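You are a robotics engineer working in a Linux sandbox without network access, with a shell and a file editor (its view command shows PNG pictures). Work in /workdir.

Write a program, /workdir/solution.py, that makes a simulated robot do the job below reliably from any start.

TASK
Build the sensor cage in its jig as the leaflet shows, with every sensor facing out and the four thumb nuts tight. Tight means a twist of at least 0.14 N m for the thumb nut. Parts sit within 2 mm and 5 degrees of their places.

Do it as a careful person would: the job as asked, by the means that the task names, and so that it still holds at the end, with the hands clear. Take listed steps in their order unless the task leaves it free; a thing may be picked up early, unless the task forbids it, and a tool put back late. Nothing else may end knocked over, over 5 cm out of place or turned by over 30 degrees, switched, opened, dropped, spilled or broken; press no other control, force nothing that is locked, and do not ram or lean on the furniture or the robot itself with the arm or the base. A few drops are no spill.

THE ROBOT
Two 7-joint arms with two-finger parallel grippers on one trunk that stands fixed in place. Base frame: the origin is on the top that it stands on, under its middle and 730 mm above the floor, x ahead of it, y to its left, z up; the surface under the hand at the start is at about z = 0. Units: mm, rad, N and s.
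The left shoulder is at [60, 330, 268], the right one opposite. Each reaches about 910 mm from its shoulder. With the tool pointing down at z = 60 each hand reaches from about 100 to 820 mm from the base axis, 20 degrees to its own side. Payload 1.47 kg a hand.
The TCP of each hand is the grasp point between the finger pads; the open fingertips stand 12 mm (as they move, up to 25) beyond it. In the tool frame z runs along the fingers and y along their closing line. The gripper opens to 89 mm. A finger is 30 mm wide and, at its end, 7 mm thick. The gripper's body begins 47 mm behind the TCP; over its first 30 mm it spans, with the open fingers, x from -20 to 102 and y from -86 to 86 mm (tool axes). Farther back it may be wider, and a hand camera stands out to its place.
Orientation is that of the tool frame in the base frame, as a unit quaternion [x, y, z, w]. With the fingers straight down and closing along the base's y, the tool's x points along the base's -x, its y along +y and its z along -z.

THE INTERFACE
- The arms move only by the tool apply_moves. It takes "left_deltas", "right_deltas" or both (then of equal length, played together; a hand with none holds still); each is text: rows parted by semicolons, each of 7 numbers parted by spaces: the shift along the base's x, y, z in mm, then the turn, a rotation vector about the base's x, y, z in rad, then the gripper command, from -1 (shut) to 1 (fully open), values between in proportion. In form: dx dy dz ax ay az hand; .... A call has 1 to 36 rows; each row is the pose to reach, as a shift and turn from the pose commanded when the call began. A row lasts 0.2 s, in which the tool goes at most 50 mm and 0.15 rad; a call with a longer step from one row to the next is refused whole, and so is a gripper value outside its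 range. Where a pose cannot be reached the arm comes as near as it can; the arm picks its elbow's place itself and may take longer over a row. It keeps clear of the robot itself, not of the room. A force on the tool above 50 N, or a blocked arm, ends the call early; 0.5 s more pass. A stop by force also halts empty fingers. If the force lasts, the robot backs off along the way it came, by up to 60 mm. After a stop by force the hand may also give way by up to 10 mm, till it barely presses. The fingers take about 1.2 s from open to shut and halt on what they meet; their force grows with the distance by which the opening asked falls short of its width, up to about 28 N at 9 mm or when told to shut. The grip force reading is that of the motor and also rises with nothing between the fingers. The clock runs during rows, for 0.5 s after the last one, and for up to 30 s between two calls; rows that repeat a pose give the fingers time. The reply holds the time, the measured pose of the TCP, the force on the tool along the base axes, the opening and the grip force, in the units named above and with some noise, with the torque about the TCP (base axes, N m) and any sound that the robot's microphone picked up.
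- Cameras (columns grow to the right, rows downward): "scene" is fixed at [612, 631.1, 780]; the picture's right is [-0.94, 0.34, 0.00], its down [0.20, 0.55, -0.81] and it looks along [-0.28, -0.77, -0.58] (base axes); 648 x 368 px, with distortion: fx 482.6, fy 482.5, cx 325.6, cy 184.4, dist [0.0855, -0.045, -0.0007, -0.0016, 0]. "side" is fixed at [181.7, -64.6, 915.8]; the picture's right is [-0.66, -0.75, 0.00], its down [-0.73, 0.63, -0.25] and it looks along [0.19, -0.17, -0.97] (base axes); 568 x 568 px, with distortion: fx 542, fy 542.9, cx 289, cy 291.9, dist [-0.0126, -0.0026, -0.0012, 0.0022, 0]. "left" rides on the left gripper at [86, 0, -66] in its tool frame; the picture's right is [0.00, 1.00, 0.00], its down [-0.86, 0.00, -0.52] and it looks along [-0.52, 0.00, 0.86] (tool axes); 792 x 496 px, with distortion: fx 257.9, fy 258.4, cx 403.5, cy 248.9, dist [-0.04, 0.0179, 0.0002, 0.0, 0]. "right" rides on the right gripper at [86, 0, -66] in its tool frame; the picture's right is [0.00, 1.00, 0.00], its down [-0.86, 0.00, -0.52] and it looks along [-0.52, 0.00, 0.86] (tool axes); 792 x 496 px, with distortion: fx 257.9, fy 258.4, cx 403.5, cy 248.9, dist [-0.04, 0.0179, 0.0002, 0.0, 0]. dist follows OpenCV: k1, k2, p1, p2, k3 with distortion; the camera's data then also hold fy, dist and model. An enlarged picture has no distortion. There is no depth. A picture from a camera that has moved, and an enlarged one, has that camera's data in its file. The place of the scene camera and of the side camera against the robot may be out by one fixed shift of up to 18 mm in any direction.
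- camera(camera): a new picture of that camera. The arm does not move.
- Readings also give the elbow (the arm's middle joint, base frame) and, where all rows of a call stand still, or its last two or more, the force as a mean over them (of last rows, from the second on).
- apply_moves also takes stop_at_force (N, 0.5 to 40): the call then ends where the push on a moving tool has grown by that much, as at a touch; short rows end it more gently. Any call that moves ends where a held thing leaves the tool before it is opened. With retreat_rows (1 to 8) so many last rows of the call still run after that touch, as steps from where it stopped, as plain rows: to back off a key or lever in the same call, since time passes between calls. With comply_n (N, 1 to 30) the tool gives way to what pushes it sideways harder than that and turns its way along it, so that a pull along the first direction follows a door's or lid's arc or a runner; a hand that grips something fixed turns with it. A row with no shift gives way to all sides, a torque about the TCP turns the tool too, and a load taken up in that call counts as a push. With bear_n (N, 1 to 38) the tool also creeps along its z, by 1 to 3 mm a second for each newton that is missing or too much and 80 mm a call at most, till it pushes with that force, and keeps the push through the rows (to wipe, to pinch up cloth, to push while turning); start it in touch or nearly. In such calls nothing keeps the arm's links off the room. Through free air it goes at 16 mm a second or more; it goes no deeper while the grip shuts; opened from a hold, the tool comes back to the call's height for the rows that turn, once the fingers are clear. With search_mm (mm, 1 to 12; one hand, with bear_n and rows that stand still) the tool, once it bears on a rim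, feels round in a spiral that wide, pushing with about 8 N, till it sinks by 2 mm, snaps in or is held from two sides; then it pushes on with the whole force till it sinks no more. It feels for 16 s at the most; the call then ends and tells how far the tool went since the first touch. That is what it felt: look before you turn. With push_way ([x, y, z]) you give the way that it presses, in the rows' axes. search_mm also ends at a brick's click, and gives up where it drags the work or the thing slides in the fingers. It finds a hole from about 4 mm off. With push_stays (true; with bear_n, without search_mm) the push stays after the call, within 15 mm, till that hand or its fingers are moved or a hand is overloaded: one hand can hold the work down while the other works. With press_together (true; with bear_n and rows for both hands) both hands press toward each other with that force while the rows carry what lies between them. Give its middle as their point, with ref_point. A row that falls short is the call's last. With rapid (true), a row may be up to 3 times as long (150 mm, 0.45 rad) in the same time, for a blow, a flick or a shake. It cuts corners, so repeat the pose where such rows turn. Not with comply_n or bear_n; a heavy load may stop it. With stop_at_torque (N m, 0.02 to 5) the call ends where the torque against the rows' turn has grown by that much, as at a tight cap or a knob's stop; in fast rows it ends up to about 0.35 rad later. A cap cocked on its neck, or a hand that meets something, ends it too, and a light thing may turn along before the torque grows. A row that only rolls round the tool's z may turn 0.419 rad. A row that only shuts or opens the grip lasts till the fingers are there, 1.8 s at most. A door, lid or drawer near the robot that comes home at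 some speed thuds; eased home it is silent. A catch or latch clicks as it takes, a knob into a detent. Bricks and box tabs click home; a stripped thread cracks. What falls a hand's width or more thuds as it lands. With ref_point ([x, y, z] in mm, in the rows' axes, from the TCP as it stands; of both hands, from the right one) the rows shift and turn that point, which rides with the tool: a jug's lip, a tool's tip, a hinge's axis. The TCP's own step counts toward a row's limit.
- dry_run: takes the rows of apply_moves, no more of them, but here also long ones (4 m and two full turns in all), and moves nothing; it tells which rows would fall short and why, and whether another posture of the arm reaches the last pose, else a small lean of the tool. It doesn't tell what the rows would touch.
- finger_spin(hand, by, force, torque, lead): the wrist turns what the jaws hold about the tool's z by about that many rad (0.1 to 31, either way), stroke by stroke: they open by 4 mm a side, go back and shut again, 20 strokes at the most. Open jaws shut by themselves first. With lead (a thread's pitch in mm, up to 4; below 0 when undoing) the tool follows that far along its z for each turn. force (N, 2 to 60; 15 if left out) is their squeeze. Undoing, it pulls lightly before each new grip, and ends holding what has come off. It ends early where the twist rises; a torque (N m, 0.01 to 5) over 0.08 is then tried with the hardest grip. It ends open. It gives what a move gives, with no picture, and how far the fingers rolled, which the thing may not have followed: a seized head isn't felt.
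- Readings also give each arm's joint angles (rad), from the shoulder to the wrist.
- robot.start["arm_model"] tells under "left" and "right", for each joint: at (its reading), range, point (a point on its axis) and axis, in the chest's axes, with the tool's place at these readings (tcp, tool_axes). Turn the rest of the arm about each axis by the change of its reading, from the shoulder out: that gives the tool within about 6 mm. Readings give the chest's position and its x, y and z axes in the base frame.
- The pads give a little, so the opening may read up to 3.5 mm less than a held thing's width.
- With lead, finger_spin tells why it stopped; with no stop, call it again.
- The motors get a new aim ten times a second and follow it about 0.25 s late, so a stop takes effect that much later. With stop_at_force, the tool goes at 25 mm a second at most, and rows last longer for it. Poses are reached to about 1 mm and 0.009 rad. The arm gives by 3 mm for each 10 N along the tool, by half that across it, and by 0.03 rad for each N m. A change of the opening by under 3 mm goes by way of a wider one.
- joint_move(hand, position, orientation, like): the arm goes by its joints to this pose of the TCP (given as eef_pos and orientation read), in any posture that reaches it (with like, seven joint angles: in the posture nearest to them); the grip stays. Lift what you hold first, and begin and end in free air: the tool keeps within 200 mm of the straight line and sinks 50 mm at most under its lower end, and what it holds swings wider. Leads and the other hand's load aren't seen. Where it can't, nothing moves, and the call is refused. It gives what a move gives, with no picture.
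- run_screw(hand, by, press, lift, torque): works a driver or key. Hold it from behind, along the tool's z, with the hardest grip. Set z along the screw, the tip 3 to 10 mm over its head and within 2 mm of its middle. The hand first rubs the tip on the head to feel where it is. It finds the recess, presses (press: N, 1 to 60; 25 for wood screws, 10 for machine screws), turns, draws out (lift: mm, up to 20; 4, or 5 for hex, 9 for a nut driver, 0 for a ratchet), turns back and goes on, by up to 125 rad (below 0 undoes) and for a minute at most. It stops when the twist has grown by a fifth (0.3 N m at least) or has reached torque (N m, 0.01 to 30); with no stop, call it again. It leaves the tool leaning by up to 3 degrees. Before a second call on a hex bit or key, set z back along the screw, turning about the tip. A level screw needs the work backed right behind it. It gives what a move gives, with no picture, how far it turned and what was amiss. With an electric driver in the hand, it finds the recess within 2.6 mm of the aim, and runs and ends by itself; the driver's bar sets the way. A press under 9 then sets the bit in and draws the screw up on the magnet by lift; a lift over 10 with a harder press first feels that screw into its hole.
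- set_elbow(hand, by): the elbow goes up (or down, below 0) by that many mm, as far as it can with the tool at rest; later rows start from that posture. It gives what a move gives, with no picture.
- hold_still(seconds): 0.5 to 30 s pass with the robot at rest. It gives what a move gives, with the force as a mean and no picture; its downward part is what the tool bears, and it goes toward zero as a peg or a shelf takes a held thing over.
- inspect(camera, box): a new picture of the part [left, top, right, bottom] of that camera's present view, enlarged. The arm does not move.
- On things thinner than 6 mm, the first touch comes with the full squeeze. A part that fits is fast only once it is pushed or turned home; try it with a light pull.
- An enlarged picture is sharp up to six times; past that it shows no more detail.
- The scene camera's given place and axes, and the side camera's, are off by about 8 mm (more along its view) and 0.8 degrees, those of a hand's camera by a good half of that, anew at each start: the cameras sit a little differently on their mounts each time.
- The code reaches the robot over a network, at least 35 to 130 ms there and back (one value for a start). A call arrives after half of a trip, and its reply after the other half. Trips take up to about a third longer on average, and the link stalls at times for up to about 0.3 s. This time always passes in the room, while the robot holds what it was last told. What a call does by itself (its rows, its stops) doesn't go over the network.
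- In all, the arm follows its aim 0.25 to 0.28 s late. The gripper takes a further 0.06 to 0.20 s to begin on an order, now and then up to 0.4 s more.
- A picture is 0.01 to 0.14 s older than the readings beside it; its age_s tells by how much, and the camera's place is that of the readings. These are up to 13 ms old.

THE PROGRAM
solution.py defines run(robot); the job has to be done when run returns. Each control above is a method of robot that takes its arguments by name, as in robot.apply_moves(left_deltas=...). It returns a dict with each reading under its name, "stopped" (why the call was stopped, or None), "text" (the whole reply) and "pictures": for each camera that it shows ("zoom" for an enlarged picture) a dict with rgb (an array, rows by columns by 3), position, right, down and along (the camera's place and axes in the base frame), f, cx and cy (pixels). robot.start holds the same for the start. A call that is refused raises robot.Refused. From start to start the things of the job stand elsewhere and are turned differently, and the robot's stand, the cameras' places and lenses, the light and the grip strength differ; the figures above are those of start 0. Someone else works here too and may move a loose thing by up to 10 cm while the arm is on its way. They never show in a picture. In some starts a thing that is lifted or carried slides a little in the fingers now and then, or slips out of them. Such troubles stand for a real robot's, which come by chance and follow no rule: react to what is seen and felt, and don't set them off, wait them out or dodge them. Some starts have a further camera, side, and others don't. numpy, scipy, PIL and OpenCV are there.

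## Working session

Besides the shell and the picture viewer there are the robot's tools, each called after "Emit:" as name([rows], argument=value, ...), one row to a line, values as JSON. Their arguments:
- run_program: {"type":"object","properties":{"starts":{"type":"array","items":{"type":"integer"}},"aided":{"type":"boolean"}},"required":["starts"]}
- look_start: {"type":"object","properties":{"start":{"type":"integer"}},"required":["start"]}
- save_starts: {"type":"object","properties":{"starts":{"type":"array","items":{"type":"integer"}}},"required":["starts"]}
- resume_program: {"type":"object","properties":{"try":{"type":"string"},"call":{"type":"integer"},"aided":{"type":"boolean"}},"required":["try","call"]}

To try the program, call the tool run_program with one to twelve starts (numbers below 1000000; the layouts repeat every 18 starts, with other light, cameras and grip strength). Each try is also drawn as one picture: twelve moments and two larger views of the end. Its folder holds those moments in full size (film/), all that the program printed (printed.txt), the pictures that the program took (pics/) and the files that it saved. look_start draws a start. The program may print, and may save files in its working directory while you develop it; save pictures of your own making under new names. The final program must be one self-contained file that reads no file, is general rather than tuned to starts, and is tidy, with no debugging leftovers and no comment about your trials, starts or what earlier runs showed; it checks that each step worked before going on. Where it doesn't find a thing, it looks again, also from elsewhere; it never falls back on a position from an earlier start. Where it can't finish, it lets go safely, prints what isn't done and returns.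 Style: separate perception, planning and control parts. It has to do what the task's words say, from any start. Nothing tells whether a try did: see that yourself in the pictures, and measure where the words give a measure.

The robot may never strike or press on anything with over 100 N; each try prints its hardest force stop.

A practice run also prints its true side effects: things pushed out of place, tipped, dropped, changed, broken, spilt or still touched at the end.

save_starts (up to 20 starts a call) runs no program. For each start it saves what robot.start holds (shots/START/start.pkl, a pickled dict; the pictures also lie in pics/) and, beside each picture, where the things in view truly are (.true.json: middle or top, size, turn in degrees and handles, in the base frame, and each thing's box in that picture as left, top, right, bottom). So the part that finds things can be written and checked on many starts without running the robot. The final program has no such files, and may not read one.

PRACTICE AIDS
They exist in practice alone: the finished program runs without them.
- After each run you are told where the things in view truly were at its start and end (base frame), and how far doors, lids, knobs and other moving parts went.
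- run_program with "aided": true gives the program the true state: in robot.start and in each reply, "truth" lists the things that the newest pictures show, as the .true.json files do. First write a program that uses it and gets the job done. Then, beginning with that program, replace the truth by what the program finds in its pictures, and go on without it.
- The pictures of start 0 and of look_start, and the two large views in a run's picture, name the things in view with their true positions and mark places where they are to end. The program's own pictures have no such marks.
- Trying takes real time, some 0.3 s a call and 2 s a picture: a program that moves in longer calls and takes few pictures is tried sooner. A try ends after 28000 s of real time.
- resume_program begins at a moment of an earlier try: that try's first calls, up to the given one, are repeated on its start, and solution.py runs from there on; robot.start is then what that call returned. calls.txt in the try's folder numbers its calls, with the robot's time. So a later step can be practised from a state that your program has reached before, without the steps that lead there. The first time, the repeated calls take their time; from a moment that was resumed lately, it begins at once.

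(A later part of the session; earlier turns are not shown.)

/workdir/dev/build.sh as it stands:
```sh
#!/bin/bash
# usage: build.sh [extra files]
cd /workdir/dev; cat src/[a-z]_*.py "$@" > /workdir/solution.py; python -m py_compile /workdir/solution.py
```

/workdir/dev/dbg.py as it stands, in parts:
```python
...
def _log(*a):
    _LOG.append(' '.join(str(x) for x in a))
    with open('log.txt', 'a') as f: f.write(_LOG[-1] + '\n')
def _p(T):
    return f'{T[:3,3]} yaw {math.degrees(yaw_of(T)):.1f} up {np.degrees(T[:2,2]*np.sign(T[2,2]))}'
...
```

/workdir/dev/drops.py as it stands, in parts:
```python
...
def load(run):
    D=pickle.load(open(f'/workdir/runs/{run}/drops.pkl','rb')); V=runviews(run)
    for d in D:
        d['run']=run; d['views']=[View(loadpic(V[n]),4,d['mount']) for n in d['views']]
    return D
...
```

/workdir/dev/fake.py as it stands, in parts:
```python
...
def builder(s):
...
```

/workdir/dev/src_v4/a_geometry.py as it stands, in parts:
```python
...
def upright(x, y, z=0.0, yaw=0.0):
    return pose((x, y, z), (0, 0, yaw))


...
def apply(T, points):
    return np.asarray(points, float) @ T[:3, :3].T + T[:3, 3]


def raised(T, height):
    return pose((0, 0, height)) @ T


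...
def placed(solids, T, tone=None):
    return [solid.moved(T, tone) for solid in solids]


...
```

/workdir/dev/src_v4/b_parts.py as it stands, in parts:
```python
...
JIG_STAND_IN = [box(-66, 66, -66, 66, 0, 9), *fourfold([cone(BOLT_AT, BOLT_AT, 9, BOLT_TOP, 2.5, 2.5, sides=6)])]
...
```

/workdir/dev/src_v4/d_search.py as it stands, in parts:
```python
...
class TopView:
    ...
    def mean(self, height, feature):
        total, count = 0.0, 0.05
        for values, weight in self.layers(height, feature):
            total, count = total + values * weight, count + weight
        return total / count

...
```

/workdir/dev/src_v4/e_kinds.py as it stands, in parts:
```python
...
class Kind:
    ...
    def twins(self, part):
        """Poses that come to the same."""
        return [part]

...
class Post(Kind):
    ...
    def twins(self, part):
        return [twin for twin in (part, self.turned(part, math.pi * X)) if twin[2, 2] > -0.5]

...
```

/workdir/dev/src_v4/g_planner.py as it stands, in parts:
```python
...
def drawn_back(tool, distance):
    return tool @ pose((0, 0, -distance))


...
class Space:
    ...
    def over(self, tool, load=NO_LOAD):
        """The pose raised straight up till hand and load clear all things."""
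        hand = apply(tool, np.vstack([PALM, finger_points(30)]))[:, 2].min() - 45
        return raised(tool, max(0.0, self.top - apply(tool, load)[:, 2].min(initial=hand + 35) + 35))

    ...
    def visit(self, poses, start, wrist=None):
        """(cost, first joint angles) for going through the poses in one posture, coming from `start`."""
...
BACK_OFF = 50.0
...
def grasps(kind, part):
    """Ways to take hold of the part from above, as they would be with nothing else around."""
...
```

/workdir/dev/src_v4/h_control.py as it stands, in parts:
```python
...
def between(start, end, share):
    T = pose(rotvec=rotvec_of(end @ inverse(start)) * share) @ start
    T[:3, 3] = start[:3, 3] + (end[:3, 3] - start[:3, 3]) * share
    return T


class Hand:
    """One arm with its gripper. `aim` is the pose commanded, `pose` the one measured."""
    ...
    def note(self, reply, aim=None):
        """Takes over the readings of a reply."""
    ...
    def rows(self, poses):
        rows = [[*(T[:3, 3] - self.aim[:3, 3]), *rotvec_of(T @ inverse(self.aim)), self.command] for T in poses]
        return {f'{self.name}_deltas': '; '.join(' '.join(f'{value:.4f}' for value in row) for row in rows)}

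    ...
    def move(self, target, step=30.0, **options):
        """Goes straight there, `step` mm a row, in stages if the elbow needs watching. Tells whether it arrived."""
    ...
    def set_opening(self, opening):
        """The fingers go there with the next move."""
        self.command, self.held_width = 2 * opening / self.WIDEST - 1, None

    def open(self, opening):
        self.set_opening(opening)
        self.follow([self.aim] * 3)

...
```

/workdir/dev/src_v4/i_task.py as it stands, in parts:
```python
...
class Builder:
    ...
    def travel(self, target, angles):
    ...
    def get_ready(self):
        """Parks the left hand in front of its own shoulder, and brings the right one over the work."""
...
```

```bash
cd /workdir/dev; grep "LOCATE.*nut\|finge \|TROUBLE tighten" ../runs/022_start157/log.txt | sed -E 's/ +/ /g' | awk '/finge/{n++; last=$0; next} {if(n) print "   ",n,"strokes; last:", substr(last,1,150); n=0; print substr($0,1,150)}' | head -60; for r in 175 144 145 146 147 148 150 152 154 156; do echo -n "$r: "; grep "LOCATE.*nut\|finge " ../runs/022_start$r/log.txt | awk '/finge/{n++; next} {if(n) printf "%d ", n; n=0}'; echo; done
```

```text
 LOCATE 53 thumb nut [353, 355] [ 427.11 -223.15 6.5 ] yaw -0.0 z [0.01 0. 1. ] moved [-1.49 -0.22 -3.5 ] [-0.15 0.6 0. ] sup 0.95
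 LOCATE 57 thumb nut [376, 378] [ 280.77 -305.11 98.53] yaw 0.0 z [-0.01 0.01 1. ] moved [-0.14 0.13 4.03] [ 0.25 -1.23 -157.08] sup 0.94
    39 strokes; last: 460 1360s finge tighten {'by': 1.6, 'force': 15, 'torque': 0.22, 'lead': 0.8} [ 280.1 -306.4 115.8] F [ 0.12 -0.2 -0.15] T [ 0.02 -0.01 0. ] w 30.3 0.
 TROUBLE tighten it does not come tight
 LOCATE 59 thumb nut [479, 481] [ 280.75 -305.83 93.7 ] yaw 0.0 z [-0.01 0.01 1. ] moved [ 0.23 -0.39 1.21] [-0.42 -2.4 5.39] sup 0.91
    19 strokes; last: 523 1672s finge tighten {'by': 1.6, 'force': 15, 'torque': 0.22, 'lead': 0.8} [ 280.7 -305.8 115.1] F [ 0.16 0.24 -0.16] T [-0.04 0.01 -0.01] w 30.0 0
 TROUBLE tighten it does not come tight
 LOCATE 61 thumb nut [542, 544] [ 281.06 -305.57 94.4 ] yaw -11.3 z [-0.01 -0.04 1. ] moved [ 0.26 -0.43 2. ] [-1.61 0.43 -8.54] sup 0.87
    11 strokes; last: 570 1885s finge tighten {'by': 1.6, 'force': 15, 'torque': 0.22, 'lead': 0.8} [ 280.2 -305.7 114.9] F [ 0.18 -0.17 0.17] T [ 0.03 -0.01 -0.02] w 29.7 
 LOCATE 63 thumb nut [575, 577] [ 281.04 -305.75 94.05] yaw -12.0 z [-0. -0. 1.] moved [ 0.13 -0.5 -0.45] [ 0.23 -0.18 -11.58] sup 0.86
 LOCATE 64 thumb nut [579, 581] [ 366.84 -349.81 5.5 ] yaw 15.0 z [ 0. -0.01 1. ] moved [-0.15 0.51 1.53] [-0.3 -0.87 -0.01] sup 0.95
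 LOCATE 65 thumb nut [600, 602] [ 412.94 -326.7 5.68] yaw 2.1 z [-0.01 -0.02 1. ] moved [0.05 0.39 1.65] [ 3.67 -2.57 2.11] sup 0.94
 LOCATE 69 thumb nut [623, 625] [ 280.8 -393.18 98.92] yaw -0.0 z [-0.05 -0.02 1. ] moved [0.5 0.06 4.42] [ 4.05 0.14 -134.55] sup 0.77
    41 strokes; last: 711 2550s finge tighten {'by': 1.6, 'force': 15, 'torque': 0.22, 'lead': 0.8} [ 280. -393.3 115.5] F [ 0.1 -0.19 -0.22] T [0.01 0.05 0. ] w 30.7 0.0 e
 TROUBLE tighten it does not come tight
 LOCATE 71 thumb nut [730, 732] [ 280.39 -393.82 94.16] yaw -80.0 z [ 0. -0.02 1. ] moved [ 0.17 -0.45 1.39] [-0.77 -0.17 -0. ] sup 0.83
    19 strokes; last: 774 2861s finge tighten {'by': 1.6, 'force': 15, 'torque': 0.22, 'lead': 0.8} [ 280.4 -394.1 116. ] F [-0.16 0.18 -0.31] T [-0.02 -0.04 0. ] w 30.8 0.
 TROUBLE tighten it does not come tight
 LOCATE 73 thumb nut [793, 795] [ 280.69 -393.35 94.27] yaw -74.3 z [ 0. -0. 1.] moved [-0.15 -0.24 1.35] [-1.52 -0.02 0. ] sup 0.88
    19 strokes; last: 837 3194s finge tighten {'by': 1.6, 'force': 15, 'torque': 0.22, 'lead': 0.8} [ 280.7 -393. 114.7] F [-0.05 -0.43 0.11] T [ 0. -0.02 -0.01] w 30.4 0.2
 TROUBLE tighten it does not come tight
 LOCATE 75 thumb nut [856, 858] [ 280.97 -393.64 93.68] yaw -102.6 z [-0.07 0.02 1. ] moved [ 0.56 -0.5 0.96] [-1.83 -5.42 -6.99] sup 0.77
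    2 strokes; last: 866 3293s finge tighten {'by': 1.6, 'force': 15, 'torque': 0.22, 'lead': 0.8} [ 280.6 -393.9 115.4] F [-0.05 0.07 0.04] T [ 0. -0.02 -0.01] w 30.6 0.0
 LOCATE 77 thumb nut [871, 873] [ 281.05 -393.08 94.04] yaw -90.4 z [-0.02 -0.02 1. ] moved [ 0.75 0.16 -0.46] [ 1.29 -1.05 0. ] sup 0.77
 LOCATE 78 thumb nut [875, 877] [ 362.92 -187.36 6.43] yaw 0.5 z [-0.01 -0.01 1. ] moved [-2.11 -0.75 2.39] [1.04 3.22 0.99] sup 0.94
 LOCATE 82 thumb nut [898, 900] [ 192.18 -393.38 98.58] yaw 89.6 z [-0. 0. 1.] moved [-0.12 -0.76 4.08] [-0.16 -0.08 0. ] sup 0.94
    39 strokes; last: 984 4292s finge tighten {'by': 1.6, 'force': 15, 'torque': 0.22, 'lead': 0.8} [ 192. -393.2 116.2] F [-0.16 -0.02 0.09] T [0.01 0. 0. ] w 31.3 0.0 el 
 TROUBLE tighten it does not come tight
 LOCATE 84 thumb nut [1005, 1007] [ 191.8 -393.44 93.53] yaw 171.3 z [-0. 0.01 1. ] moved [-0.13 -1.39 0.61] [-3.39 -2.07 -2.79] sup 0.82
    6 strokes; last: 1025 4476s finge tighten {'by': 1.6, 'force': 15, 'torque': 0.22, 'lead': 0.8} [ 191.9 -394. 114.7] F [ 0.05 -0.16 0.06] T [0. 0.01 0. ] w 30.3 0.0 el
 LOCATE 86 thumb nut [1032, 1034] [ 192.27 -394.03 94.63] yaw 179.6 z [ 0.01 -0. 1. ] moved [-0.03 -1.4 0.13] [ 0.09 0.83 -0. ] sup 0.85
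 LOCATE 87 thumb nut [1038, 1040] [ 31.99 -237.07 6.06] yaw 2.7 z [0.02 0.02 1. ] moved [ 0.01 -2.65 1.43] [-1.57 -3.01 -1.91] sup 0.86
 LOCATE 89 thumb nut [1069, 1071] [ 33.1 -236.18 6.68] yaw 0.0 z [-0. 0.03 1. ] moved [ 2.46 -0.34 3.23] [-1.77 0.01 6.01] sup 0.92
 LOCATE 91 thumb nut [1100, 1102] [ 33.21 -236.69 5.96] yaw 0.0 z [ 0.02 -0.02 1. ] moved [1.51 0.43 2.62] [2.37 4.23 0.02] sup 0.89
 LOCATE 93 thumb nut [1130, 1132] [ 33.24 -236.74 6.22] yaw 0.0 z [-0.01 -0.01 1. ] moved [1.77 0.16 3.2 ] [-0.14 0.53 0.04] sup 0.88
 LOCATE 95 thumb nut [1163, 1165] [ 32.28 -237.51 6.16] yaw 0.0 z [ 0.02 -0.01 1. ] moved [1.47 0.23 2.36] [ 0.86 0.39 -0.01] sup 0.86
 LOCATE 97 thumb nut [1193, 1196] [ 33.29 -238.05 6.88] yaw 1.4 z [0.02 0. 1. ] moved [ 2.1 -0.31 2.21] [0.99 1.42 1.41] sup 0.95
 LOCATE 99 thumb nut [1224, 1226] [ 38.01 -239.26 6.88] yaw 6.3 z [0. 0.01 1. ] moved [ 1.96 -1.11 2.9 ] [0.47 1.03 7.86] sup 0.95
175: 24 24 
144: 24 24 25 25 
145: 25 25 25 25 
146: 25 25 25 25 
147: 24 24 24 24 
148: 25 25 25 25 
150: 25 24 25 24 
152: 25 25 24 25 
154: 25 24 24 25 
156: 25 25 25 25 
```

```bash
cd /workdir/dev; W=250 ./lg 022_start157 428 434; grep -h "pick .* w 19\.[0-9]" ../runs/022_start1{57,75,44,45,46,47,48,50,52,54,56}/log.txt | sed -E 's/.* w 19.. ([0-9.]+) .*/\1/' | awk 'NR%8==1' | tr '\n' ' '; cat > x7.py <<'EOF'
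def _x(robot):
    h = Hand(robot, 'right'); h.set_opening(29); start = h.aim
    for force, torque in ((15, .22), (28, .22), (28, .22), (40, .22), (40, 0.26), (40, 0.3), (40, 0.35), (40, 0.45), (15, .22), (28, .22)):
        h.note(robot.finger_spin(hand='right', by=1.6, force=force, torque=torque, lead=0.8))
        h.move(start)
    print(*[l[:400] for l in _LOG if 'finge' in l], sep='\n')
_run = _x
EOF
./build.sh dbg.py x7.py
```

```text
428 1100s finge tighten {'by': 1.6, 'force': 15, 'torque': 0.22, 'lead': 0.8} [280.2 -304.6 116.] F [-0.04 -0.19 0.2] T [-0.02 0.01 0.04] w 30.6 0.0 el -221 fingers rolled: 1.606 | strokes: 2
429 1104s apply tighten [280.6 -305.4 116.8] F [-0.2 -0.3 -0.1] T [0.01 -0.01 0.] w 29.3 0.0 el -297 
430 1111s finge tighten {'by': 1.6, 'force': 15, 'torque': 0.22, 'lead': 0.8} [280.7 -305.3 116.7] F [-0.11 0.04 -0.06] T [-0.05 -0.01 -0.03] w 30.4 0.1 el -221 fingers rolled: 1.606 | strokes: 2
431 1115s apply tighten [280.1 -305.7 116.1] F [0.4 -0.1 0.8] T [-0.01 0.04 0.03] w 29.2 0.0 el -293 
432 1124s finge tighten {'by': 1.6, 'force': 15, 'torque': 0.22, 'lead': 0.8} [281.2 -305.6 115.3] F [-0.06 -0.05 0.22] T [-0.01 0. 0.01] w 31.2 0.2 el -219 fingers rolled: 1.606 | strokes: 2
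433 1127s apply tighten [279.9 -305.8 116.6] F [0.7 -0.5 0.1] T [0.04 0. 0.] w 29.2 0.1 el -297 
434 1136s finge tighten {'by': 1.6, 'force': 15, 'torque': 0.22, 'lead': 0.8} [281.2 -305.4 116.6] F [0.32 -0.22 0.1] T [0.01 -0.01 0.] w 29.9 0.0 el -222 fingers rolled: 1.606 | strokes: 2
19.5 20.2 28.1 28.0 22.9 27.4 28.0 22.9 28.0 
```

Emit:
resume_program(try="022_start157", call=439)

```text
start 157: the program ran to its end; ended at 1002 s after 20 calls; force stops 0; side effects: none; picture: runs/023_start157/film.png
truly, at the start (base frame, mm): corner post middle [220.0, -169.0, 46.0], turned -71.0 degrees; sensor panel middle [332.0, -472.0, 41.0], turned -96.0 degrees; corner post middle [235.0, -214.0, 46.0], turned -71.0 degrees; sensor panel middle [368.0, -476.0, 41.0], turned -96.0 degrees; corner post middle [269.0, -152.0, 46.0], turned -71.0 degrees; sensor panel middle [404.0, -480.0, 41.0], turned -96.0 degrees; corner post middle [284.0, -198.0, 46.0], turned -71.0 degrees; sensor panel middle [440.0, -484.0, 41.0], turned -96.0 degrees; slip ring panel middle [6.0, -526.0, 17.0], turned -130.0 degrees; thumb nut middle [366.0, -350.0, 6.0], turned -20.0 degrees; thumb nut middle [31.0, -238.0, 6.0], turned -100.0 degrees; thumb nut middle [427.0, -224.0, 6.0], turned 168.0 degrees; thumb nut middle [362.0, -188.0, 6.0], turned -126.0 degrees; motor driver module middle [307.0, -12.0, 21.0], turned 0.0 degrees; gyro module middle [307.0, 42.0, 15.0], turned -90.0 degrees; purple blade fuse middle [241.0, -12.0, 19.0], turned -90.0 degrees
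truly, at the end (base frame, mm): corner post middle [281.0, -393.0, 48.0], turned -90.0 degrees; sensor panel middle [190.0, -349.0, 50.0], turned -90.0 degrees; corner post middle [281.0, -305.0, 48.0], turned -90.0 degrees; sensor panel middle [237.0, -395.0, 50.0], turned -1.0 degrees; corner post middle [193.0, -305.0, 48.0], turned -90.0 degrees; sensor panel middle [237.0, -303.0, 50.0], turned 180.0 degrees; corner post middle [330.0, -196.0, 8.0], turned -95.0 degrees; sensor panel middle [283.0, -349.0, 50.0], turned 90.0 degrees; slip ring panel middle [237.0, -349.0, 103.0], turned 0.0 degrees; thumb nut middle [366.0, -350.0, 6.0], turned -20.0 degrees; thumb nut middle [31.0, -238.0, 6.0], turned -100.0 degrees; thumb nut middle [472.0, -200.0, 6.0], turned 167.0 degrees; thumb nut middle [362.0, -188.0, 6.0], turned -126.0 degrees; cage base middle [236.0, -350.0, 52.0], turned -90.0 degrees; peg board middle [206.0, -198.0, 12.0], turned -71.0 degrees; panel rack middle [387.0, -478.0, 10.0], turned -97.0 degrees
 the jaws are shut, and hold nothing
3 966s finge  {'by': 1.6, 'force': 28, 'torque': 0.22, 'lead': 0.8} [ 273.5 -274.1  138.8] F [-0.03 -0.05  0.21] T [-0.02  0.02  0.  ] w 0.0 16.2 el -581  the jaws are shut, and hold nothing fingers rolled: 0.0 | strokes: 0 | stopped: the jaws are shut, and hold nothing
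5 971s finge  {'by': 1.6, 'force': 28, 'torque': 0.22, 'lead': 0.8} [ 273.5 -274.1  138.8] F [-0.07 -0.09  0.03] T [0.01 0.03 0.01] w 0.1 16.1 el -581  the jaws are shut, and hold nothing fingers rolled: 0.0 | strokes: 0 | stopped: the jaws are shut, and hold nothing
7 975s finge  {'by': 1.6, 'force': 40, 'torque': 0.22, 'lead': 0.8} [ 273.3 -272.9  138.7] F [0.1  0.   0.15] T [-0.01  0.02 -0.03] w 0.0 16.8 el -580  the jaws are shut, and hold nothing fingers rolled: 0.0 | strokes: 0 | stopped: the jaws are shut, and hold nothing
9 979s finge  {'by': 1.6, 'force': 40, 'torque': 0.26, 'lead': 0.8} [ 273.6 -273.8  139.6] F [ 0.11  0.   -0.23] T [-0.05 -0.01  0.01] w 0.0 15.7 el -583  the jaws are shut, and hold nothing fingers rolled: 0.0 | strokes: 0 | stopped: the jaws are shut, and hold nothing
11 983s finge  {'by': 1.6, 'force': 40, 'torque': 0.3, 'lead': 0.8} [ 272.6 -274.3  138.7] F [-0.1  -0.12  0.26] T [-0.02  0.02  0.  ] w 0.1 16.5 el -582  the jaws are shut, and hold nothing fingers rolled: 0.0 | strokes: 0 | stopped: the jaws are shut, and hold nothing
13 988s finge  {'by': 1.6, 'force': 40, 'torque': 0.35, 'lead': 0.8} [ 274.3 -274.6  139.5] F [0.   0.27 0.11] T [ 0.02  0.01 -0.01] w 0.0 16.6 el -579  the jaws are shut, and hold nothing fingers rolled: 0.0 | strokes: 0 | stopped: the jaws are shut, and hold nothing
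15 991s finge  {'by': 1.6, 'force': 40, 'torque': 0.45, 'lead': 0.8} [ 273.9 -273.5  138.3] F [-0.06 -0.13  0.12] T [ 0.01  0.01 -0.01] w 0.0 16.8 el -582  the jaws are shut, and hold nothing fingers rolled: 0.0 | strokes: 0 | stopped: the jaws are shut, and hold nothing
17 996s finge  {'by': 1.6, 'force': 15, 'torque': 0.22, 'lead': 0.8} [ 273.2 -273.9  139.3] F [ 0.01 -0.03  0.  ] T [-0.03 -0.01  0.01] w 0.0 16.3 el -580  the jaws are shut, and hold nothing fingers rolled: 0.0 | strokes: 0 | stopped: the jaws are shut, and hold nothing
19 1000s finge  {'by': 1.6, 'force': 28, 'torque': 0.22, 'lead': 0.8} [ 273.7 -274.1  139.2] F [-0.02 -0.06  0.19] T [ 0.    0.01 -0.01] w 0.0 16.4 el -580  the jaws are shut, and hold nothing fingers rolled: 0.0 | strokes: 0 | stopped: the jaws are shut, and hold nothing
real 21 s; cpu 2 troubles 0
```

```bash
cd /workdir/dev; for d in ../runs/0{13,17,19,22}_*; do grep -h "apply .*pick .* w 1[45]\.[0-9] " $d/log.txt | head -1 | sed -E 's/.* w 1[45].. ([0-9.]+) .*/\1/'; done | sort -n | tr '\n' ' '; cat > x7.py <<'EOF'
def _x(robot):
    b = Builder(robot); b.get_ready(); h = b.hand
    b.jig = upright(236, -350); b.space.middle = b.jig[:3, 3]
    b.space.things = placed(JIG_STAND_IN, b.jig)
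    R = robot._r; h.open(29); nut = b.kinds[3]; data = []
    for at in ((31, -238), (110, -215)):
        part = upright(*at, 0)
        for twin in nut.twins(part)[::2]:
            for g in grasps(nut, twin):
                pre = b.space.over(drawn_back(g.tool, BACK_OFF))
                c, q = b.space.visit([pre, g.tool], h.angles, 1)
                risk = b.space.risk(g.tool, 29)
                if q is None or c + risk + g.cost > 16: continue
                try: b.travel(pre, q)
                except Trouble as e: continue
                path = [between(h.aim, drawn_back(g.tool, 50), (k + 1) / 8) for k in range(8)] + [drawn_back(g.tool, d) for d in (40, 30, 20, 10, 0)] + [raised(g.tool, d) for d in (10, 20, 40, 60, 80)]
                r = R.dry_run(**h.rows(path))
                _log('DRY', at, round(c, 1), round(float(risk), 1), _p(g.tool), q, r['text'][:330].replace('\n', ' | '))
                data.append((g.tool, h.aim, h.angles, path, r['text'])); _pickle.dump(data, open('dry.pkl', 'wb'))
    print(*[l[:420] for l in _LOG if 'DRY' in l][:4], sep='\n')
_run = _x
EOF
./build.sh dbg.py x7.py
```

```text
0.0 0.1 0.1 0.2 0.2 19.5 20.8 21.1 21.8 22.2 22.4 22.8 23.0 23.1 23.3 24.0 24.1 24.7 25.2 25.9 27.0 27.3 27.4 27.5 27.6 27.7 27.8 27.8 27.9 27.9 28.0 28.0 28.1 28.1 28.1 28.1 28.1 28.2 28.2 28.3 28.4 
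```

Emit:
run_program(starts=[13])

```text
start 13: the program ran to its end; ended at 109 s after 60 calls; force stops 0; side effects: none; picture: runs/024_start13/film.png
truly, at the start (base frame, mm): corner post middle [220.0, -169.0, 46.0], turned -71.0 degrees; sensor panel middle [332.0, -472.0, 41.0], turned -96.0 degrees; corner post middle [235.0, -214.0, 46.0], turned -71.0 degrees; sensor panel middle [368.0, -476.0, 41.0], turned -96.0 degrees; corner post middle [269.0, -152.0, 46.0], turned -71.0 degrees; sensor panel middle [404.0, -480.0, 41.0], turned -96.0 degrees; corner post middle [284.0, -198.0, 46.0], turned -71.0 degrees; sensor panel middle [440.0, -484.0, 41.0], turned -96.0 degrees; slip ring panel middle [6.0, -526.0, 17.0], turned -130.0 degrees; thumb nut middle [366.0, -350.0, 6.0], turned -20.0 degrees; thumb nut middle [31.0, -238.0, 6.0], turned -100.0 degrees; thumb nut middle [427.0, -224.0, 6.0], turned 168.0 degrees; thumb nut middle [362.0, -188.0, 6.0], turned -126.0 degrees; panel rack middle [389.0, -478.0, 10.0], turned -96.0 degrees; tape measure middle [416.0, -635.0, 33.0], turned -170.0 degrees; cage leaflet middle [593.0, -338.0, 133.0], turned -91.0 degrees
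truly, at the end (base frame, mm): corner post middle [220.0, -169.0, 46.0], turned -71.0 degrees; sensor panel middle [332.0, -472.0, 41.0], turned -96.0 degrees; corner post middle [235.0, -214.0, 46.0], turned -71.0 degrees; sensor panel middle [368.0, -476.0, 41.0], turned -96.0 degrees; corner post middle [269.0, -152.0, 46.0], turned -71.0 degrees; sensor panel middle [404.0, -480.0, 41.0], turned -96.0 degrees; corner post middle [284.0, -198.0, 46.0], turned -71.0 degrees; sensor panel middle [440.0, -484.0, 41.0], turned -96.0 degrees; slip ring panel middle [6.0, -526.0, 17.0], turned -130.0 degrees; thumb nut middle [366.0, -350.0, 6.0], turned -20.0 degrees; thumb nut middle [31.0, -238.0, 6.0], turned -100.0 degrees; thumb nut middle [427.0, -224.0, 6.0], turned 168.0 degrees; thumb nut middle [362.0, -188.0, 6.0], turned -126.0 degrees; peg board middle [207.0, -198.0, 12.0], turned -71.0 degrees; orange blade fuse middle [175.0, -12.0, 19.0], turned -90.0 degrees; cage base middle [236.0, -350.0, 52.0], turned -90.0 degrees
DRY (31, -238) 1.9 2.7 [  31.   -236.95   31.91] yaw 90.0 up [-0.   29.95] [ 1.86 -0.71 -0.16  2.8  -0.    1.59  0.2 ] right hand would fall short: row 15, 16, 17, 18 (row 15: the arm would meet the robot's body; short by 6.0 mm and 0.0 rad; another posture of the arm reaches the last pose)
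DRY (31, -238) 1.7 1.8 [  30.26 -237.26   31.91] yaw 135.0 up [-21.18  21.18] [ 2.11 -0.73  0.07  2.82 -0.07  1.59 -0.2 ] right hand would fall short: row 11, 12, 13, 14, 15, 16, 17, 18 (row 11: the arm would meet the robot's body; short by 6.0 mm and 0.0 rad; no clear posture reaches the last pose from here; it does with the tool turned by [0.035, 0.489, -0.192] rad about the base axes)
DRY (31, -238) 3.8 2.9 [  26.01 -233.01   31.03] yaw -45.0 up [-29.06  29.06] [ 1.43 -0.5   0.77  2.65  0.08  1.65  2.75] right hand would fall short: row 12, 13, 14, 15, 16, 17, 18 (row 12: the arm would meet the robot's body; short by 4.0 mm and 0.0 rad; no clear posture reaches the last pose from here; it does with the tool turned by [0.122, -0.122, 0.192] rad about the base axes)
DRY (31, -238) 2.4 1.9 [  23.94 -238.     31.03] yaw -0.0 up [-41.1   0. ] [ 2.22 -0.64  0.57  2.79 -0.07  1.61  2.59] right hand would fall short: row 6, 9, 10, 11, 12, 13, 14, 15, 16, 17, 18 (row 6: the arm would meet the robot's body; short by 9.0 mm and 0.0 rad; no clear posture reaches the last pose from here)
real 57 s; cpu 4 troubles 0
```

```bash
cd /workdir/dev; grep "DRY\|TROUBLE" ../runs/024_start13/log.txt | sed -E 's/ +/ /g; s/right hand would fall short: //; s/; (no clear|another).*//' | cut -c1-230; python - <<'EOF'
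from fake import *
b=builder(13); A=b.arm
print(A.shoulder, A.upper_arm, A.forearm, A.hand[:3,3]); print(A.limits.T)
EOF
```

```text
DRY (31, -238) 1.9 2.7 [ 31. -236.95 31.91] yaw 90.0 up [-0. 29.95] [ 1.86 -0.71 -0.16 2.8 -0. 1.59 0.2 ] row 15, 16, 17, 18 (row 15: the arm would meet the robot's body; short by 6.0 mm and 0.0 rad
DRY (31, -238) 1.7 1.8 [ 30.26 -237.26 31.91] yaw 135.0 up [-21.18 21.18] [ 2.11 -0.73 0.07 2.82 -0.07 1.59 -0.2 ] row 11, 12, 13, 14, 15, 16, 17, 18 (row 11: the arm would meet the robot's body; short by 6.0 mm and 0.0 rad
DRY (31, -238) 3.8 2.9 [ 26.01 -233.01 31.03] yaw -45.0 up [-29.06 29.06] [ 1.43 -0.5 0.77 2.65 0.08 1.65 2.75] row 12, 13, 14, 15, 16, 17, 18 (row 12: the arm would meet the robot's body; short by 4.0 mm and 0.0 rad
DRY (31, -238) 2.4 1.9 [ 23.94 -238. 31.03] yaw -0.0 up [-41.1 0. ] [ 2.22 -0.64 0.57 2.79 -0.07 1.61 2.59] row 6, 9, 10, 11, 12, 13, 14, 15, 16, 17, 18 (row 6: the arm would meet the robot's body; short by 9.0 mm and 0.0 rad
DRY (31, -238) 3.0 2.3 [ 35.99 -233.01 31.03] yaw -135.0 up [29.06 29.06] [ 1.96 -0.73 -0.85 2.75 -0.07 1.62 -2.46] row 12, 13, 14, 15, 16, 17, 18 (row 12: the arm would meet the robot's body; short by 5.0 mm and 0.0 rad
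DRY (31, -238) 3.5 2.2 [ 39.92 -229.08 28.38] yaw -135.0 up [35.14 35.14] [ 1.08 -0.16 -0.04 2.6 0.22 1.73 -2.97] row 14, 15, 16, 17, 18 (row 14: the arm would meet the robot's body; short by 10.0 mm and 0.0 rad
DRY (31, -238) 3.8 3.6 [ 31.74 -237.26 31.91] yaw 45.0 up [21.18 21.18] [ 0.96 -0.88 0.21 2.88 0.3 1.67 0.21] row 11, 12, 13, 14, 15, 16, 17, 18 (row 11: the arm would meet the robot's body; short by 8.0 mm and 0.0 rad
DRY (110, -215) 5.7 0.9 [ 110. -219.78 30.96] yaw 90.0 up [-0. 16.93] [ 0.74 -1.13 0.52 2.91 0.29 1.57 -0.69] every row is in reach
DRY (110, -215) 0.7 1.0 [ 110. -213.95 31.91] yaw 90.0 up [-0. 29.95] [ 0.86 -0.67 0.5 2.73 0.1 1.54 -0.42] every row is in reach
DRY (110, -215) 2.3 2.7 [ 110. -213.95 31.91] yaw -90.0 up [-0. 29.95] [ 0.76 -0.71 0.59 2.73 0.15 1.55 2.66] every row is in reach
DRY (110, -215) 5.7 0.8 [ 110. -207.94 31.03] yaw -90.0 up [-0. 41.1] [ 1.2 -0.26 0.22 2.55 -0.07 1.63 2.99] every row is in reach
DRY (110, -215) 3.1 2.3 [ 110. -202.38 28.38] yaw -90.0 up [-0. 49.7] [ 2.92 0.62 -1.54 2.37 0.17 1.79 2.56] every row is in reach
DRY (110, -215) 2.9 1.6 [ 109.26 -214.26 31.91] yaw 135.0 up [-21.18 21.18] [ 2.07 -0.81 -0.22 2.85 -0.36 1.61 -0.31] every row is in reach
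DRY (110, -215) 3.5 0.7 [ 109.26 -214.26 31.91] yaw -45.0 up [-21.18 21.18] [ 1.91 -0.79 -0.07 2.86 -0.3 1.58 2.73] every row is in reach
DRY (110, -215) 3.5 0.4 [ 111.05 -215. 31.91] yaw 180.0 up [29.95 -0. ] [ 0.82 -0.81 -0.3 2.86 0.11 1.52 -2.51] every row is in reach
DRY (110, -215) 2.4 0.0 [ 117.06 -215. 31.03] yaw 180.0 up [41.1 -0. ] [ 1.19 -0.59 -0.77 2.72 0.05 1.55 -2.51] every row is in reach
DRY (110, -215) 2.8 1.4 [ 122.62 -215. 28.38] yaw 180.0 up [49.7 -0. ] [ 0.22 -0.11 0.12 2.55 0.3 1.72 -2.94] every row is in reach
DRY (110, -215) 2.5 1.4 [ 111.05 -215. 31.91] yaw -0.0 up [29.95 -0. ] [ 0.44 -0.78 0.07 2.85 0.29 1.57 0.4 ] every row is in reach
DRY (110, -215) 2.6 2.8 [ 110.74 -214.26 31.91] yaw -135.0 up [21.18 21.18] [ 1.37 -0.63 -0.39 2.73 -0.06 1.53 -2.8 ] every row is in reach
DRY (110, -215) 5.8 0.2 [ 114.99 -210.01 31.03] yaw -135.0 up [29.06 29.06] [ 1.11 -0.25 -0.18 2.55 0.07 1.63 -3. ] every row is in reach
DRY (110, -215) 2.2 1.4 [ 118.92 -206.08 28.38] yaw -135.0 up [35.14 35.14] [-0.57 0.62 1.53 2.36 -0.18 1.8 -2.56] every row is in reach
DRY (110, -215) 4.8 0.8 [ 106.62 -218.38 30.96] yaw 45.0 up [11.97 11.97] [ 0.58 -1.06 0.39 2.9 0.32 1.58 -0.11] every row is in reach
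DRY (110, -215) 0.7 1.0 [ 110.74 -214.26 31.91] yaw 45.0 up [21.18 21.18] [ 0.6 -0.62 0.33 2.73 0.21 1.57 -0.03] every row is in reach
[  60.1 -329.9  268.2] [ 52.54   0.01 293.  ] [-77.49   0.03 342.5 ] [-75.91  -0.12 246.81]
[[-3.05 -2.02 -3.05 -0.05 -3.05 -1.66 -3.05]
 [ 3.05  2.06  3.05  3.16  3.05  3.11  3.05]]
```

View /workdir/runs/024_start13/film.png

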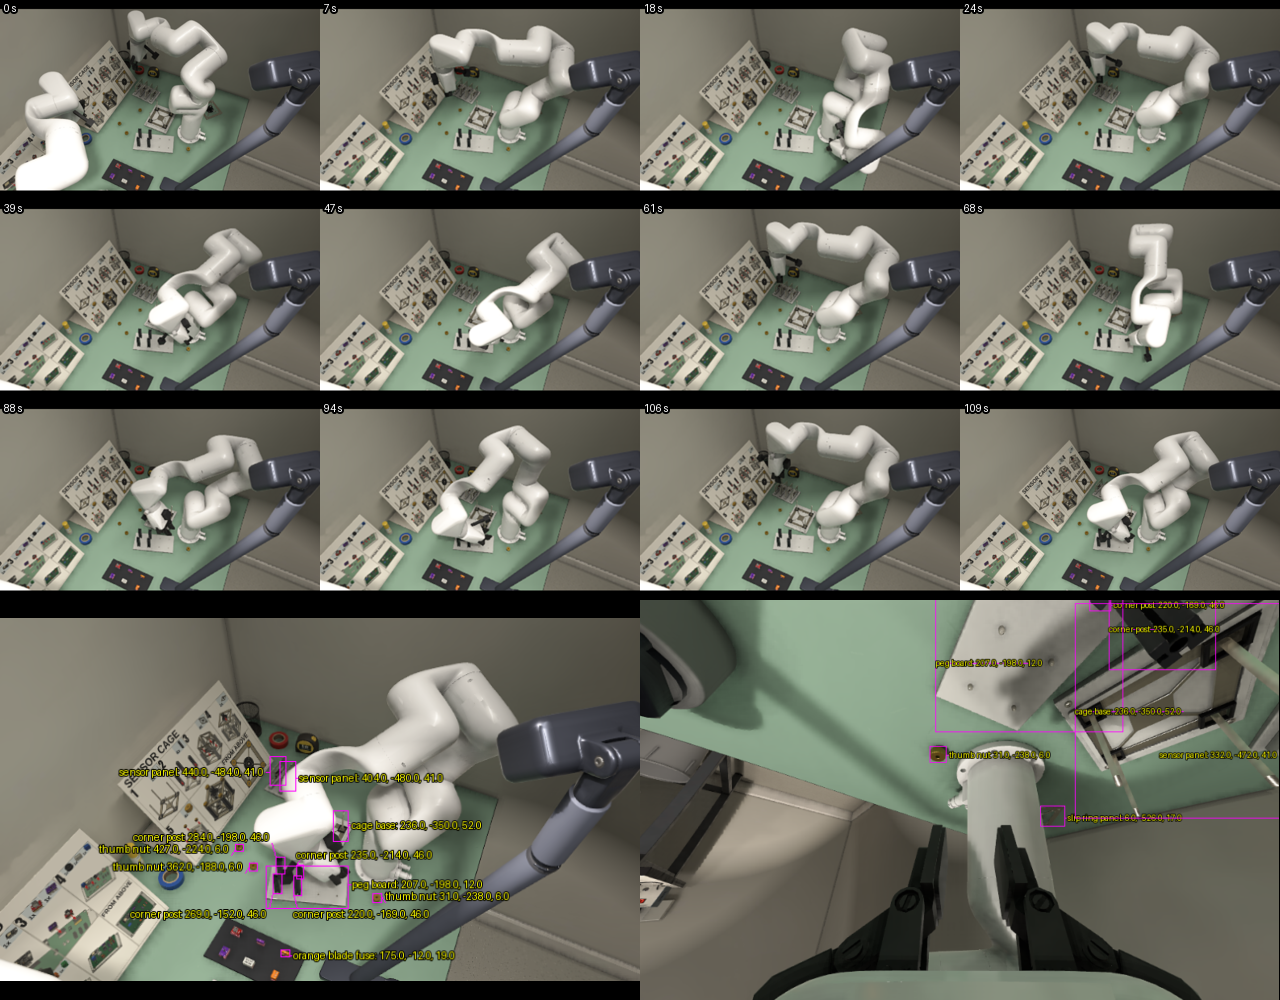

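```bash
cd /workdir/dev; cat > t20.py <<'EOF'
from fake import *
import re
b=builder(13); A=b.arm
D=pickle.load(open('/workdir/runs/024_start13/dry.pkl','rb'))
edge=[];ok=[]
for tool,aim,q,path,text in D:
    m=re.search(r'\(row (\d+): .*?short by ([\d.]+) mm',text)
    if not m: ok+=path; continue
    k,short=int(m[1])-1,float(m[2]); ok+=path[:k]
    L=np.linalg.norm(path[k][:3,3]-path[k-1][:3,3]); edge.append(between(path[k-1],path[k],max(0,1-short/L)))
for T in edge: print(T[:3,3], T[:3,2], T[:3,0])
res=[]
for s in range(0,260,10):
  for x in (0,-30,30,60,80):
    for z0 in range(0,300,15):
      def d(Ts):
        p=np.array([apply(T,(x,0,-s)) for T in Ts]); c=np.c_[np.full(len(p),60.),np.full(len(p),-330.),np.clip(p[:,2],z0,268)]
        return np.linalg.norm(p-c,axis=1)
      e=d(edge); res.append((round(e.std(),1),s,x,z0,round(e.mean()),round(d(ok).min()),e.round()))
for r in sorted(res,key=first)[:12]: print(r)
EOF
python t20.py
```

```text
[  31.   -236.95   45.91] [ 0.   -0.52 -0.85] [ 0.    0.85 -0.52]
[  20.65 -227.65   54.08] [ 0.37 -0.37 -0.85] [-0.6   0.6  -0.52]
[  18.91 -225.91   40.79] [ 0.51 -0.51 -0.7 ] [ 0.49 -0.49  0.72]
[ -11.93 -238.    100.65] [ 0.72 -0.   -0.7 ] [ 0.7  -0.    0.72]
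[  43.6  -225.4    41.48] [-0.51 -0.51 -0.7 ] [-0.49 -0.49  0.72]
[  39.92 -229.08   28.38] [-0.61 -0.61 -0.5 ] [-0.35 -0.35  0.87]
[  42.09 -226.91   55.78] [-0.37 -0.37 -0.85] [ 0.6   0.6  -0.52]
(np.float64(4.9), 0, 0, 90, 115, 109, array([107., 115., 122., 117., 116., 120., 110.]))
(np.float64(5.1), 0, 0, 75, 111, 103, array([102., 112., 117., 117., 111., 113., 106.]))
(np.float64(5.5), 0, 0, 60, 108, 99, array([ 98., 110., 114., 117., 107., 108., 105.]))
(np.float64(5.6), 0, 0, 105, 121, 112, array([114., 121., 129., 117., 123., 128., 116.]))
(np.float64(5.7), 10, 0, 90, 118, 110, array([108., 118., 126., 121., 118., 122., 111.]))
(np.float64(5.8), 0, 0, 45, 107, 98, array([ 97., 110., 112., 117., 106., 104., 105.]))
(np.float64(5.8), 10, 0, 75, 114, 105, array([105., 115., 122., 121., 113., 116., 108.]))
(np.float64(5.9), 0, 0, 0, 107, 97, array([ 97., 110., 112., 117., 106., 103., 105.]))
(np.float64(5.9), 0, 0, 15, 107, 97, array([ 97., 110., 112., 117., 106., 103., 105.]))
(np.float64(5.9), 0, 0, 30, 107, 97, array([ 97., 110., 112., 117., 106., 103., 105.]))
(np.float64(6.0), 10, 0, 60, 112, 103, array([103., 114., 119., 121., 111., 111., 108.]))
(np.float64(6.1), 10, 0, 0, 112, 102, array([102., 114., 119., 121., 110., 108., 108.]))
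```

```bash
cd /workdir/dev; W=260 ./lg 022_start175 631 648
```

```text
632 1772s joint examine>travel [358. -364.1 280.2] F [0.2 1. 0.] T [0.01 -0.02 0.01] w 3.1 0.1 el -308 [-0.15 -0.62 0.03 2.44 0.02 1.32 2.21] 
633 1778s joint examine>travel [358. -363.7 280.] F [-1.1 0.3 -0.6] T [0.02 0.01 -0.03] w 3.1 0.0 el -314 [-0.11 -0.62 -0. 2.44 0. 1.32 -2.61] 
634 1782s joint examine>travel [-16. -204.3 199.4] F [-0.4 0.2 -0.4] T [-0.02 0.01 -0.01] w 3.1 0.1 el -312 [2.51 -0.13 -0.16 2.45 -0.14 1.87 -2.62] 
 LOCATE 70 thumb nut [631, 635] [28.79 -238.06 6.66] yaw 2.9 z [-0.06 0.03 1.] moved [1.02 1. 2.92] [2.79 -4.79 -6.96] sup 0.70
 PLAN 17.25 12.49 [29.59 -230.83 31.98] yaw -113.5 up [11.31 39.6] w 19.3 [0. 0. 7.5] [2.28 -0.59 -0.76 2.61 -0.06 1.73 -2.56] 10s
636 1794s joint pick>approach>travel [129.3 -95.6 250.1] F [-0.1 -0.1 0.7] T [0.01 -0.01 -0.01] w 3.1 0.0 el -409 [2.09 -0.5 -0.07 2.6 -0.71 1.71 -2.88] stopped (right hand): the arm was blocked
 TROUBLE pick>approach>travel the arm was stopped (right hand): the arm was blocked
637 1795s apply hunt>hunt [128.9 -95.7 250.] F [0.1 -0.11 0.1] T [0.03 0.01 0.03] w 3.1 0.0 el -409 
638 1796s apply hunt>hunt [128.9 -95.6 250.] F [0.15 0.02 -0.14] T [0.01 -0.01 -0.03] w 3.1 0.1 el -409 
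-- joint_move REFUSED hunt>hunt>look_round>ring>travel it found no way there; nothing moved [358. -363.44 280.] [-0.13 -0.62 0.01 2.44 0.01 1.32 -2.87]
 TROUBLE hunt>hunt>look_round>ring>travel the arm found no way there
639 1797s joint hunt>hunt>look_round>ring>travel [136.7 -100.7 253.8] F [0.5 0. -1.] T [0. -0.01 0.01] w 3.1 0.1 el -409 [2.08 -0.49 -0.06 2.6 -0.72 1.73 -2.85] stopped (right hand): the arm was blocked (hand on the robot's body)
 TROUBLE hunt>hunt>look_round>ring>travel the arm was stopped (right hand): the arm was blocked (hand on the robot's body)
640 1798s joint hunt>hunt>look_round>ring>travel [136.6 -100.9 253.4] F [0.1 0.6 -0.1] T [0.01 0.02 0.03] w 3.1 0.0 el -409 [2.08 -0.49 -0.06 2.6 -0.72 1.73 -2.85] stopped (right hand): the arm was blocked (arm near the robot's body)
 TROUBLE hunt>hunt>look_round>ring>travel the arm was stopped (right hand): the arm was blocked (arm near the robot's body)
641 1799s joint hunt>hunt>look_round>ring>travel [136.4 -100.8 253.7] F [-0.1 -0.4 -0.6] T [-0.01 -0.01 0.02] w 3.1 0.1 el -410 [2.07 -0.49 -0.06 2.6 -0.72 1.73 -2.85] stopped (right hand): the arm was blocked (hand on the robot's body)
 TROUBLE hunt>hunt>look_round>ring>travel the arm was stopped (right hand): the arm was blocked (hand on the robot's body)
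642 1800s joint hunt>hunt>look_round>ring>travel [136.8 -101.1 253.5] F [0.2 -0.4 0.5] T [0.01 0.04 0.03] w 3.1 0.1 el -410 [2.07 -0.49 -0.06 2.6 -0.72 1.73 -2.85] stopped (right hand): the arm was blocked (hand on the robot's body)
 TROUBLE hunt>hunt>look_round>ring>travel the arm was stopped (right hand): the arm was blocked (hand on the robot's body)
643 1801s joint hunt>hunt>look_round>ring>travel [136.7 -101. 253.4] F [0.1 0.4 -1.5] T [-0.01 0.01 0.] w 3.1 0.0 el -410 [2.07 -0.49 -0.06 2.6 -0.72 1.73 -2.85] stopped (right hand): the arm was blocked (arm near the robot's body)
 TROUBLE hunt>hunt>look_round>ring>travel the arm was stopped (right hand): the arm was blocked (arm near the robot's body)
 TROUBLE hunt>hunt>look_round the hand could not look round
=== STEP thumb nut fitted [0, 3]
644 1805s joint examine>travel [358. -364.2 279.7] F [1.1 0. 0.7] T [0. -0.06 0.02] w 3.1 0.0 el -319 [-0.1 -0.62 -0.02 2.44 -0.01 1.32 -2.83] 
645 1806s joint examine>travel [358.1 -363.8 280.1] F [0.3 -1.1 -0.4] T [-0.01 0.02 0.] w 3.1 0.1 el -309 [-0.15 -0.62 0.03 2.44 0.02 1.32 -2.57] 
646 1809s joint examine>travel [77.6 -211.9 191.6] F [-0.2 -1.1 0.3] T [0.01 0.05 -0.02] w 3.1 0.0 el -444 [1.77 -0.55 -0.97 2.67 0.09 1.74 -2.59] 
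648 1811s joint examine>travel [78.5 -211.9 200.] F [-0.7 0.4 0.9] T [-0.01 0.03 -0.02] w 3.1 0.1 el -356 [0.74 -0.32 0.04 2.64 0.28 1.85 -2.16] 
```

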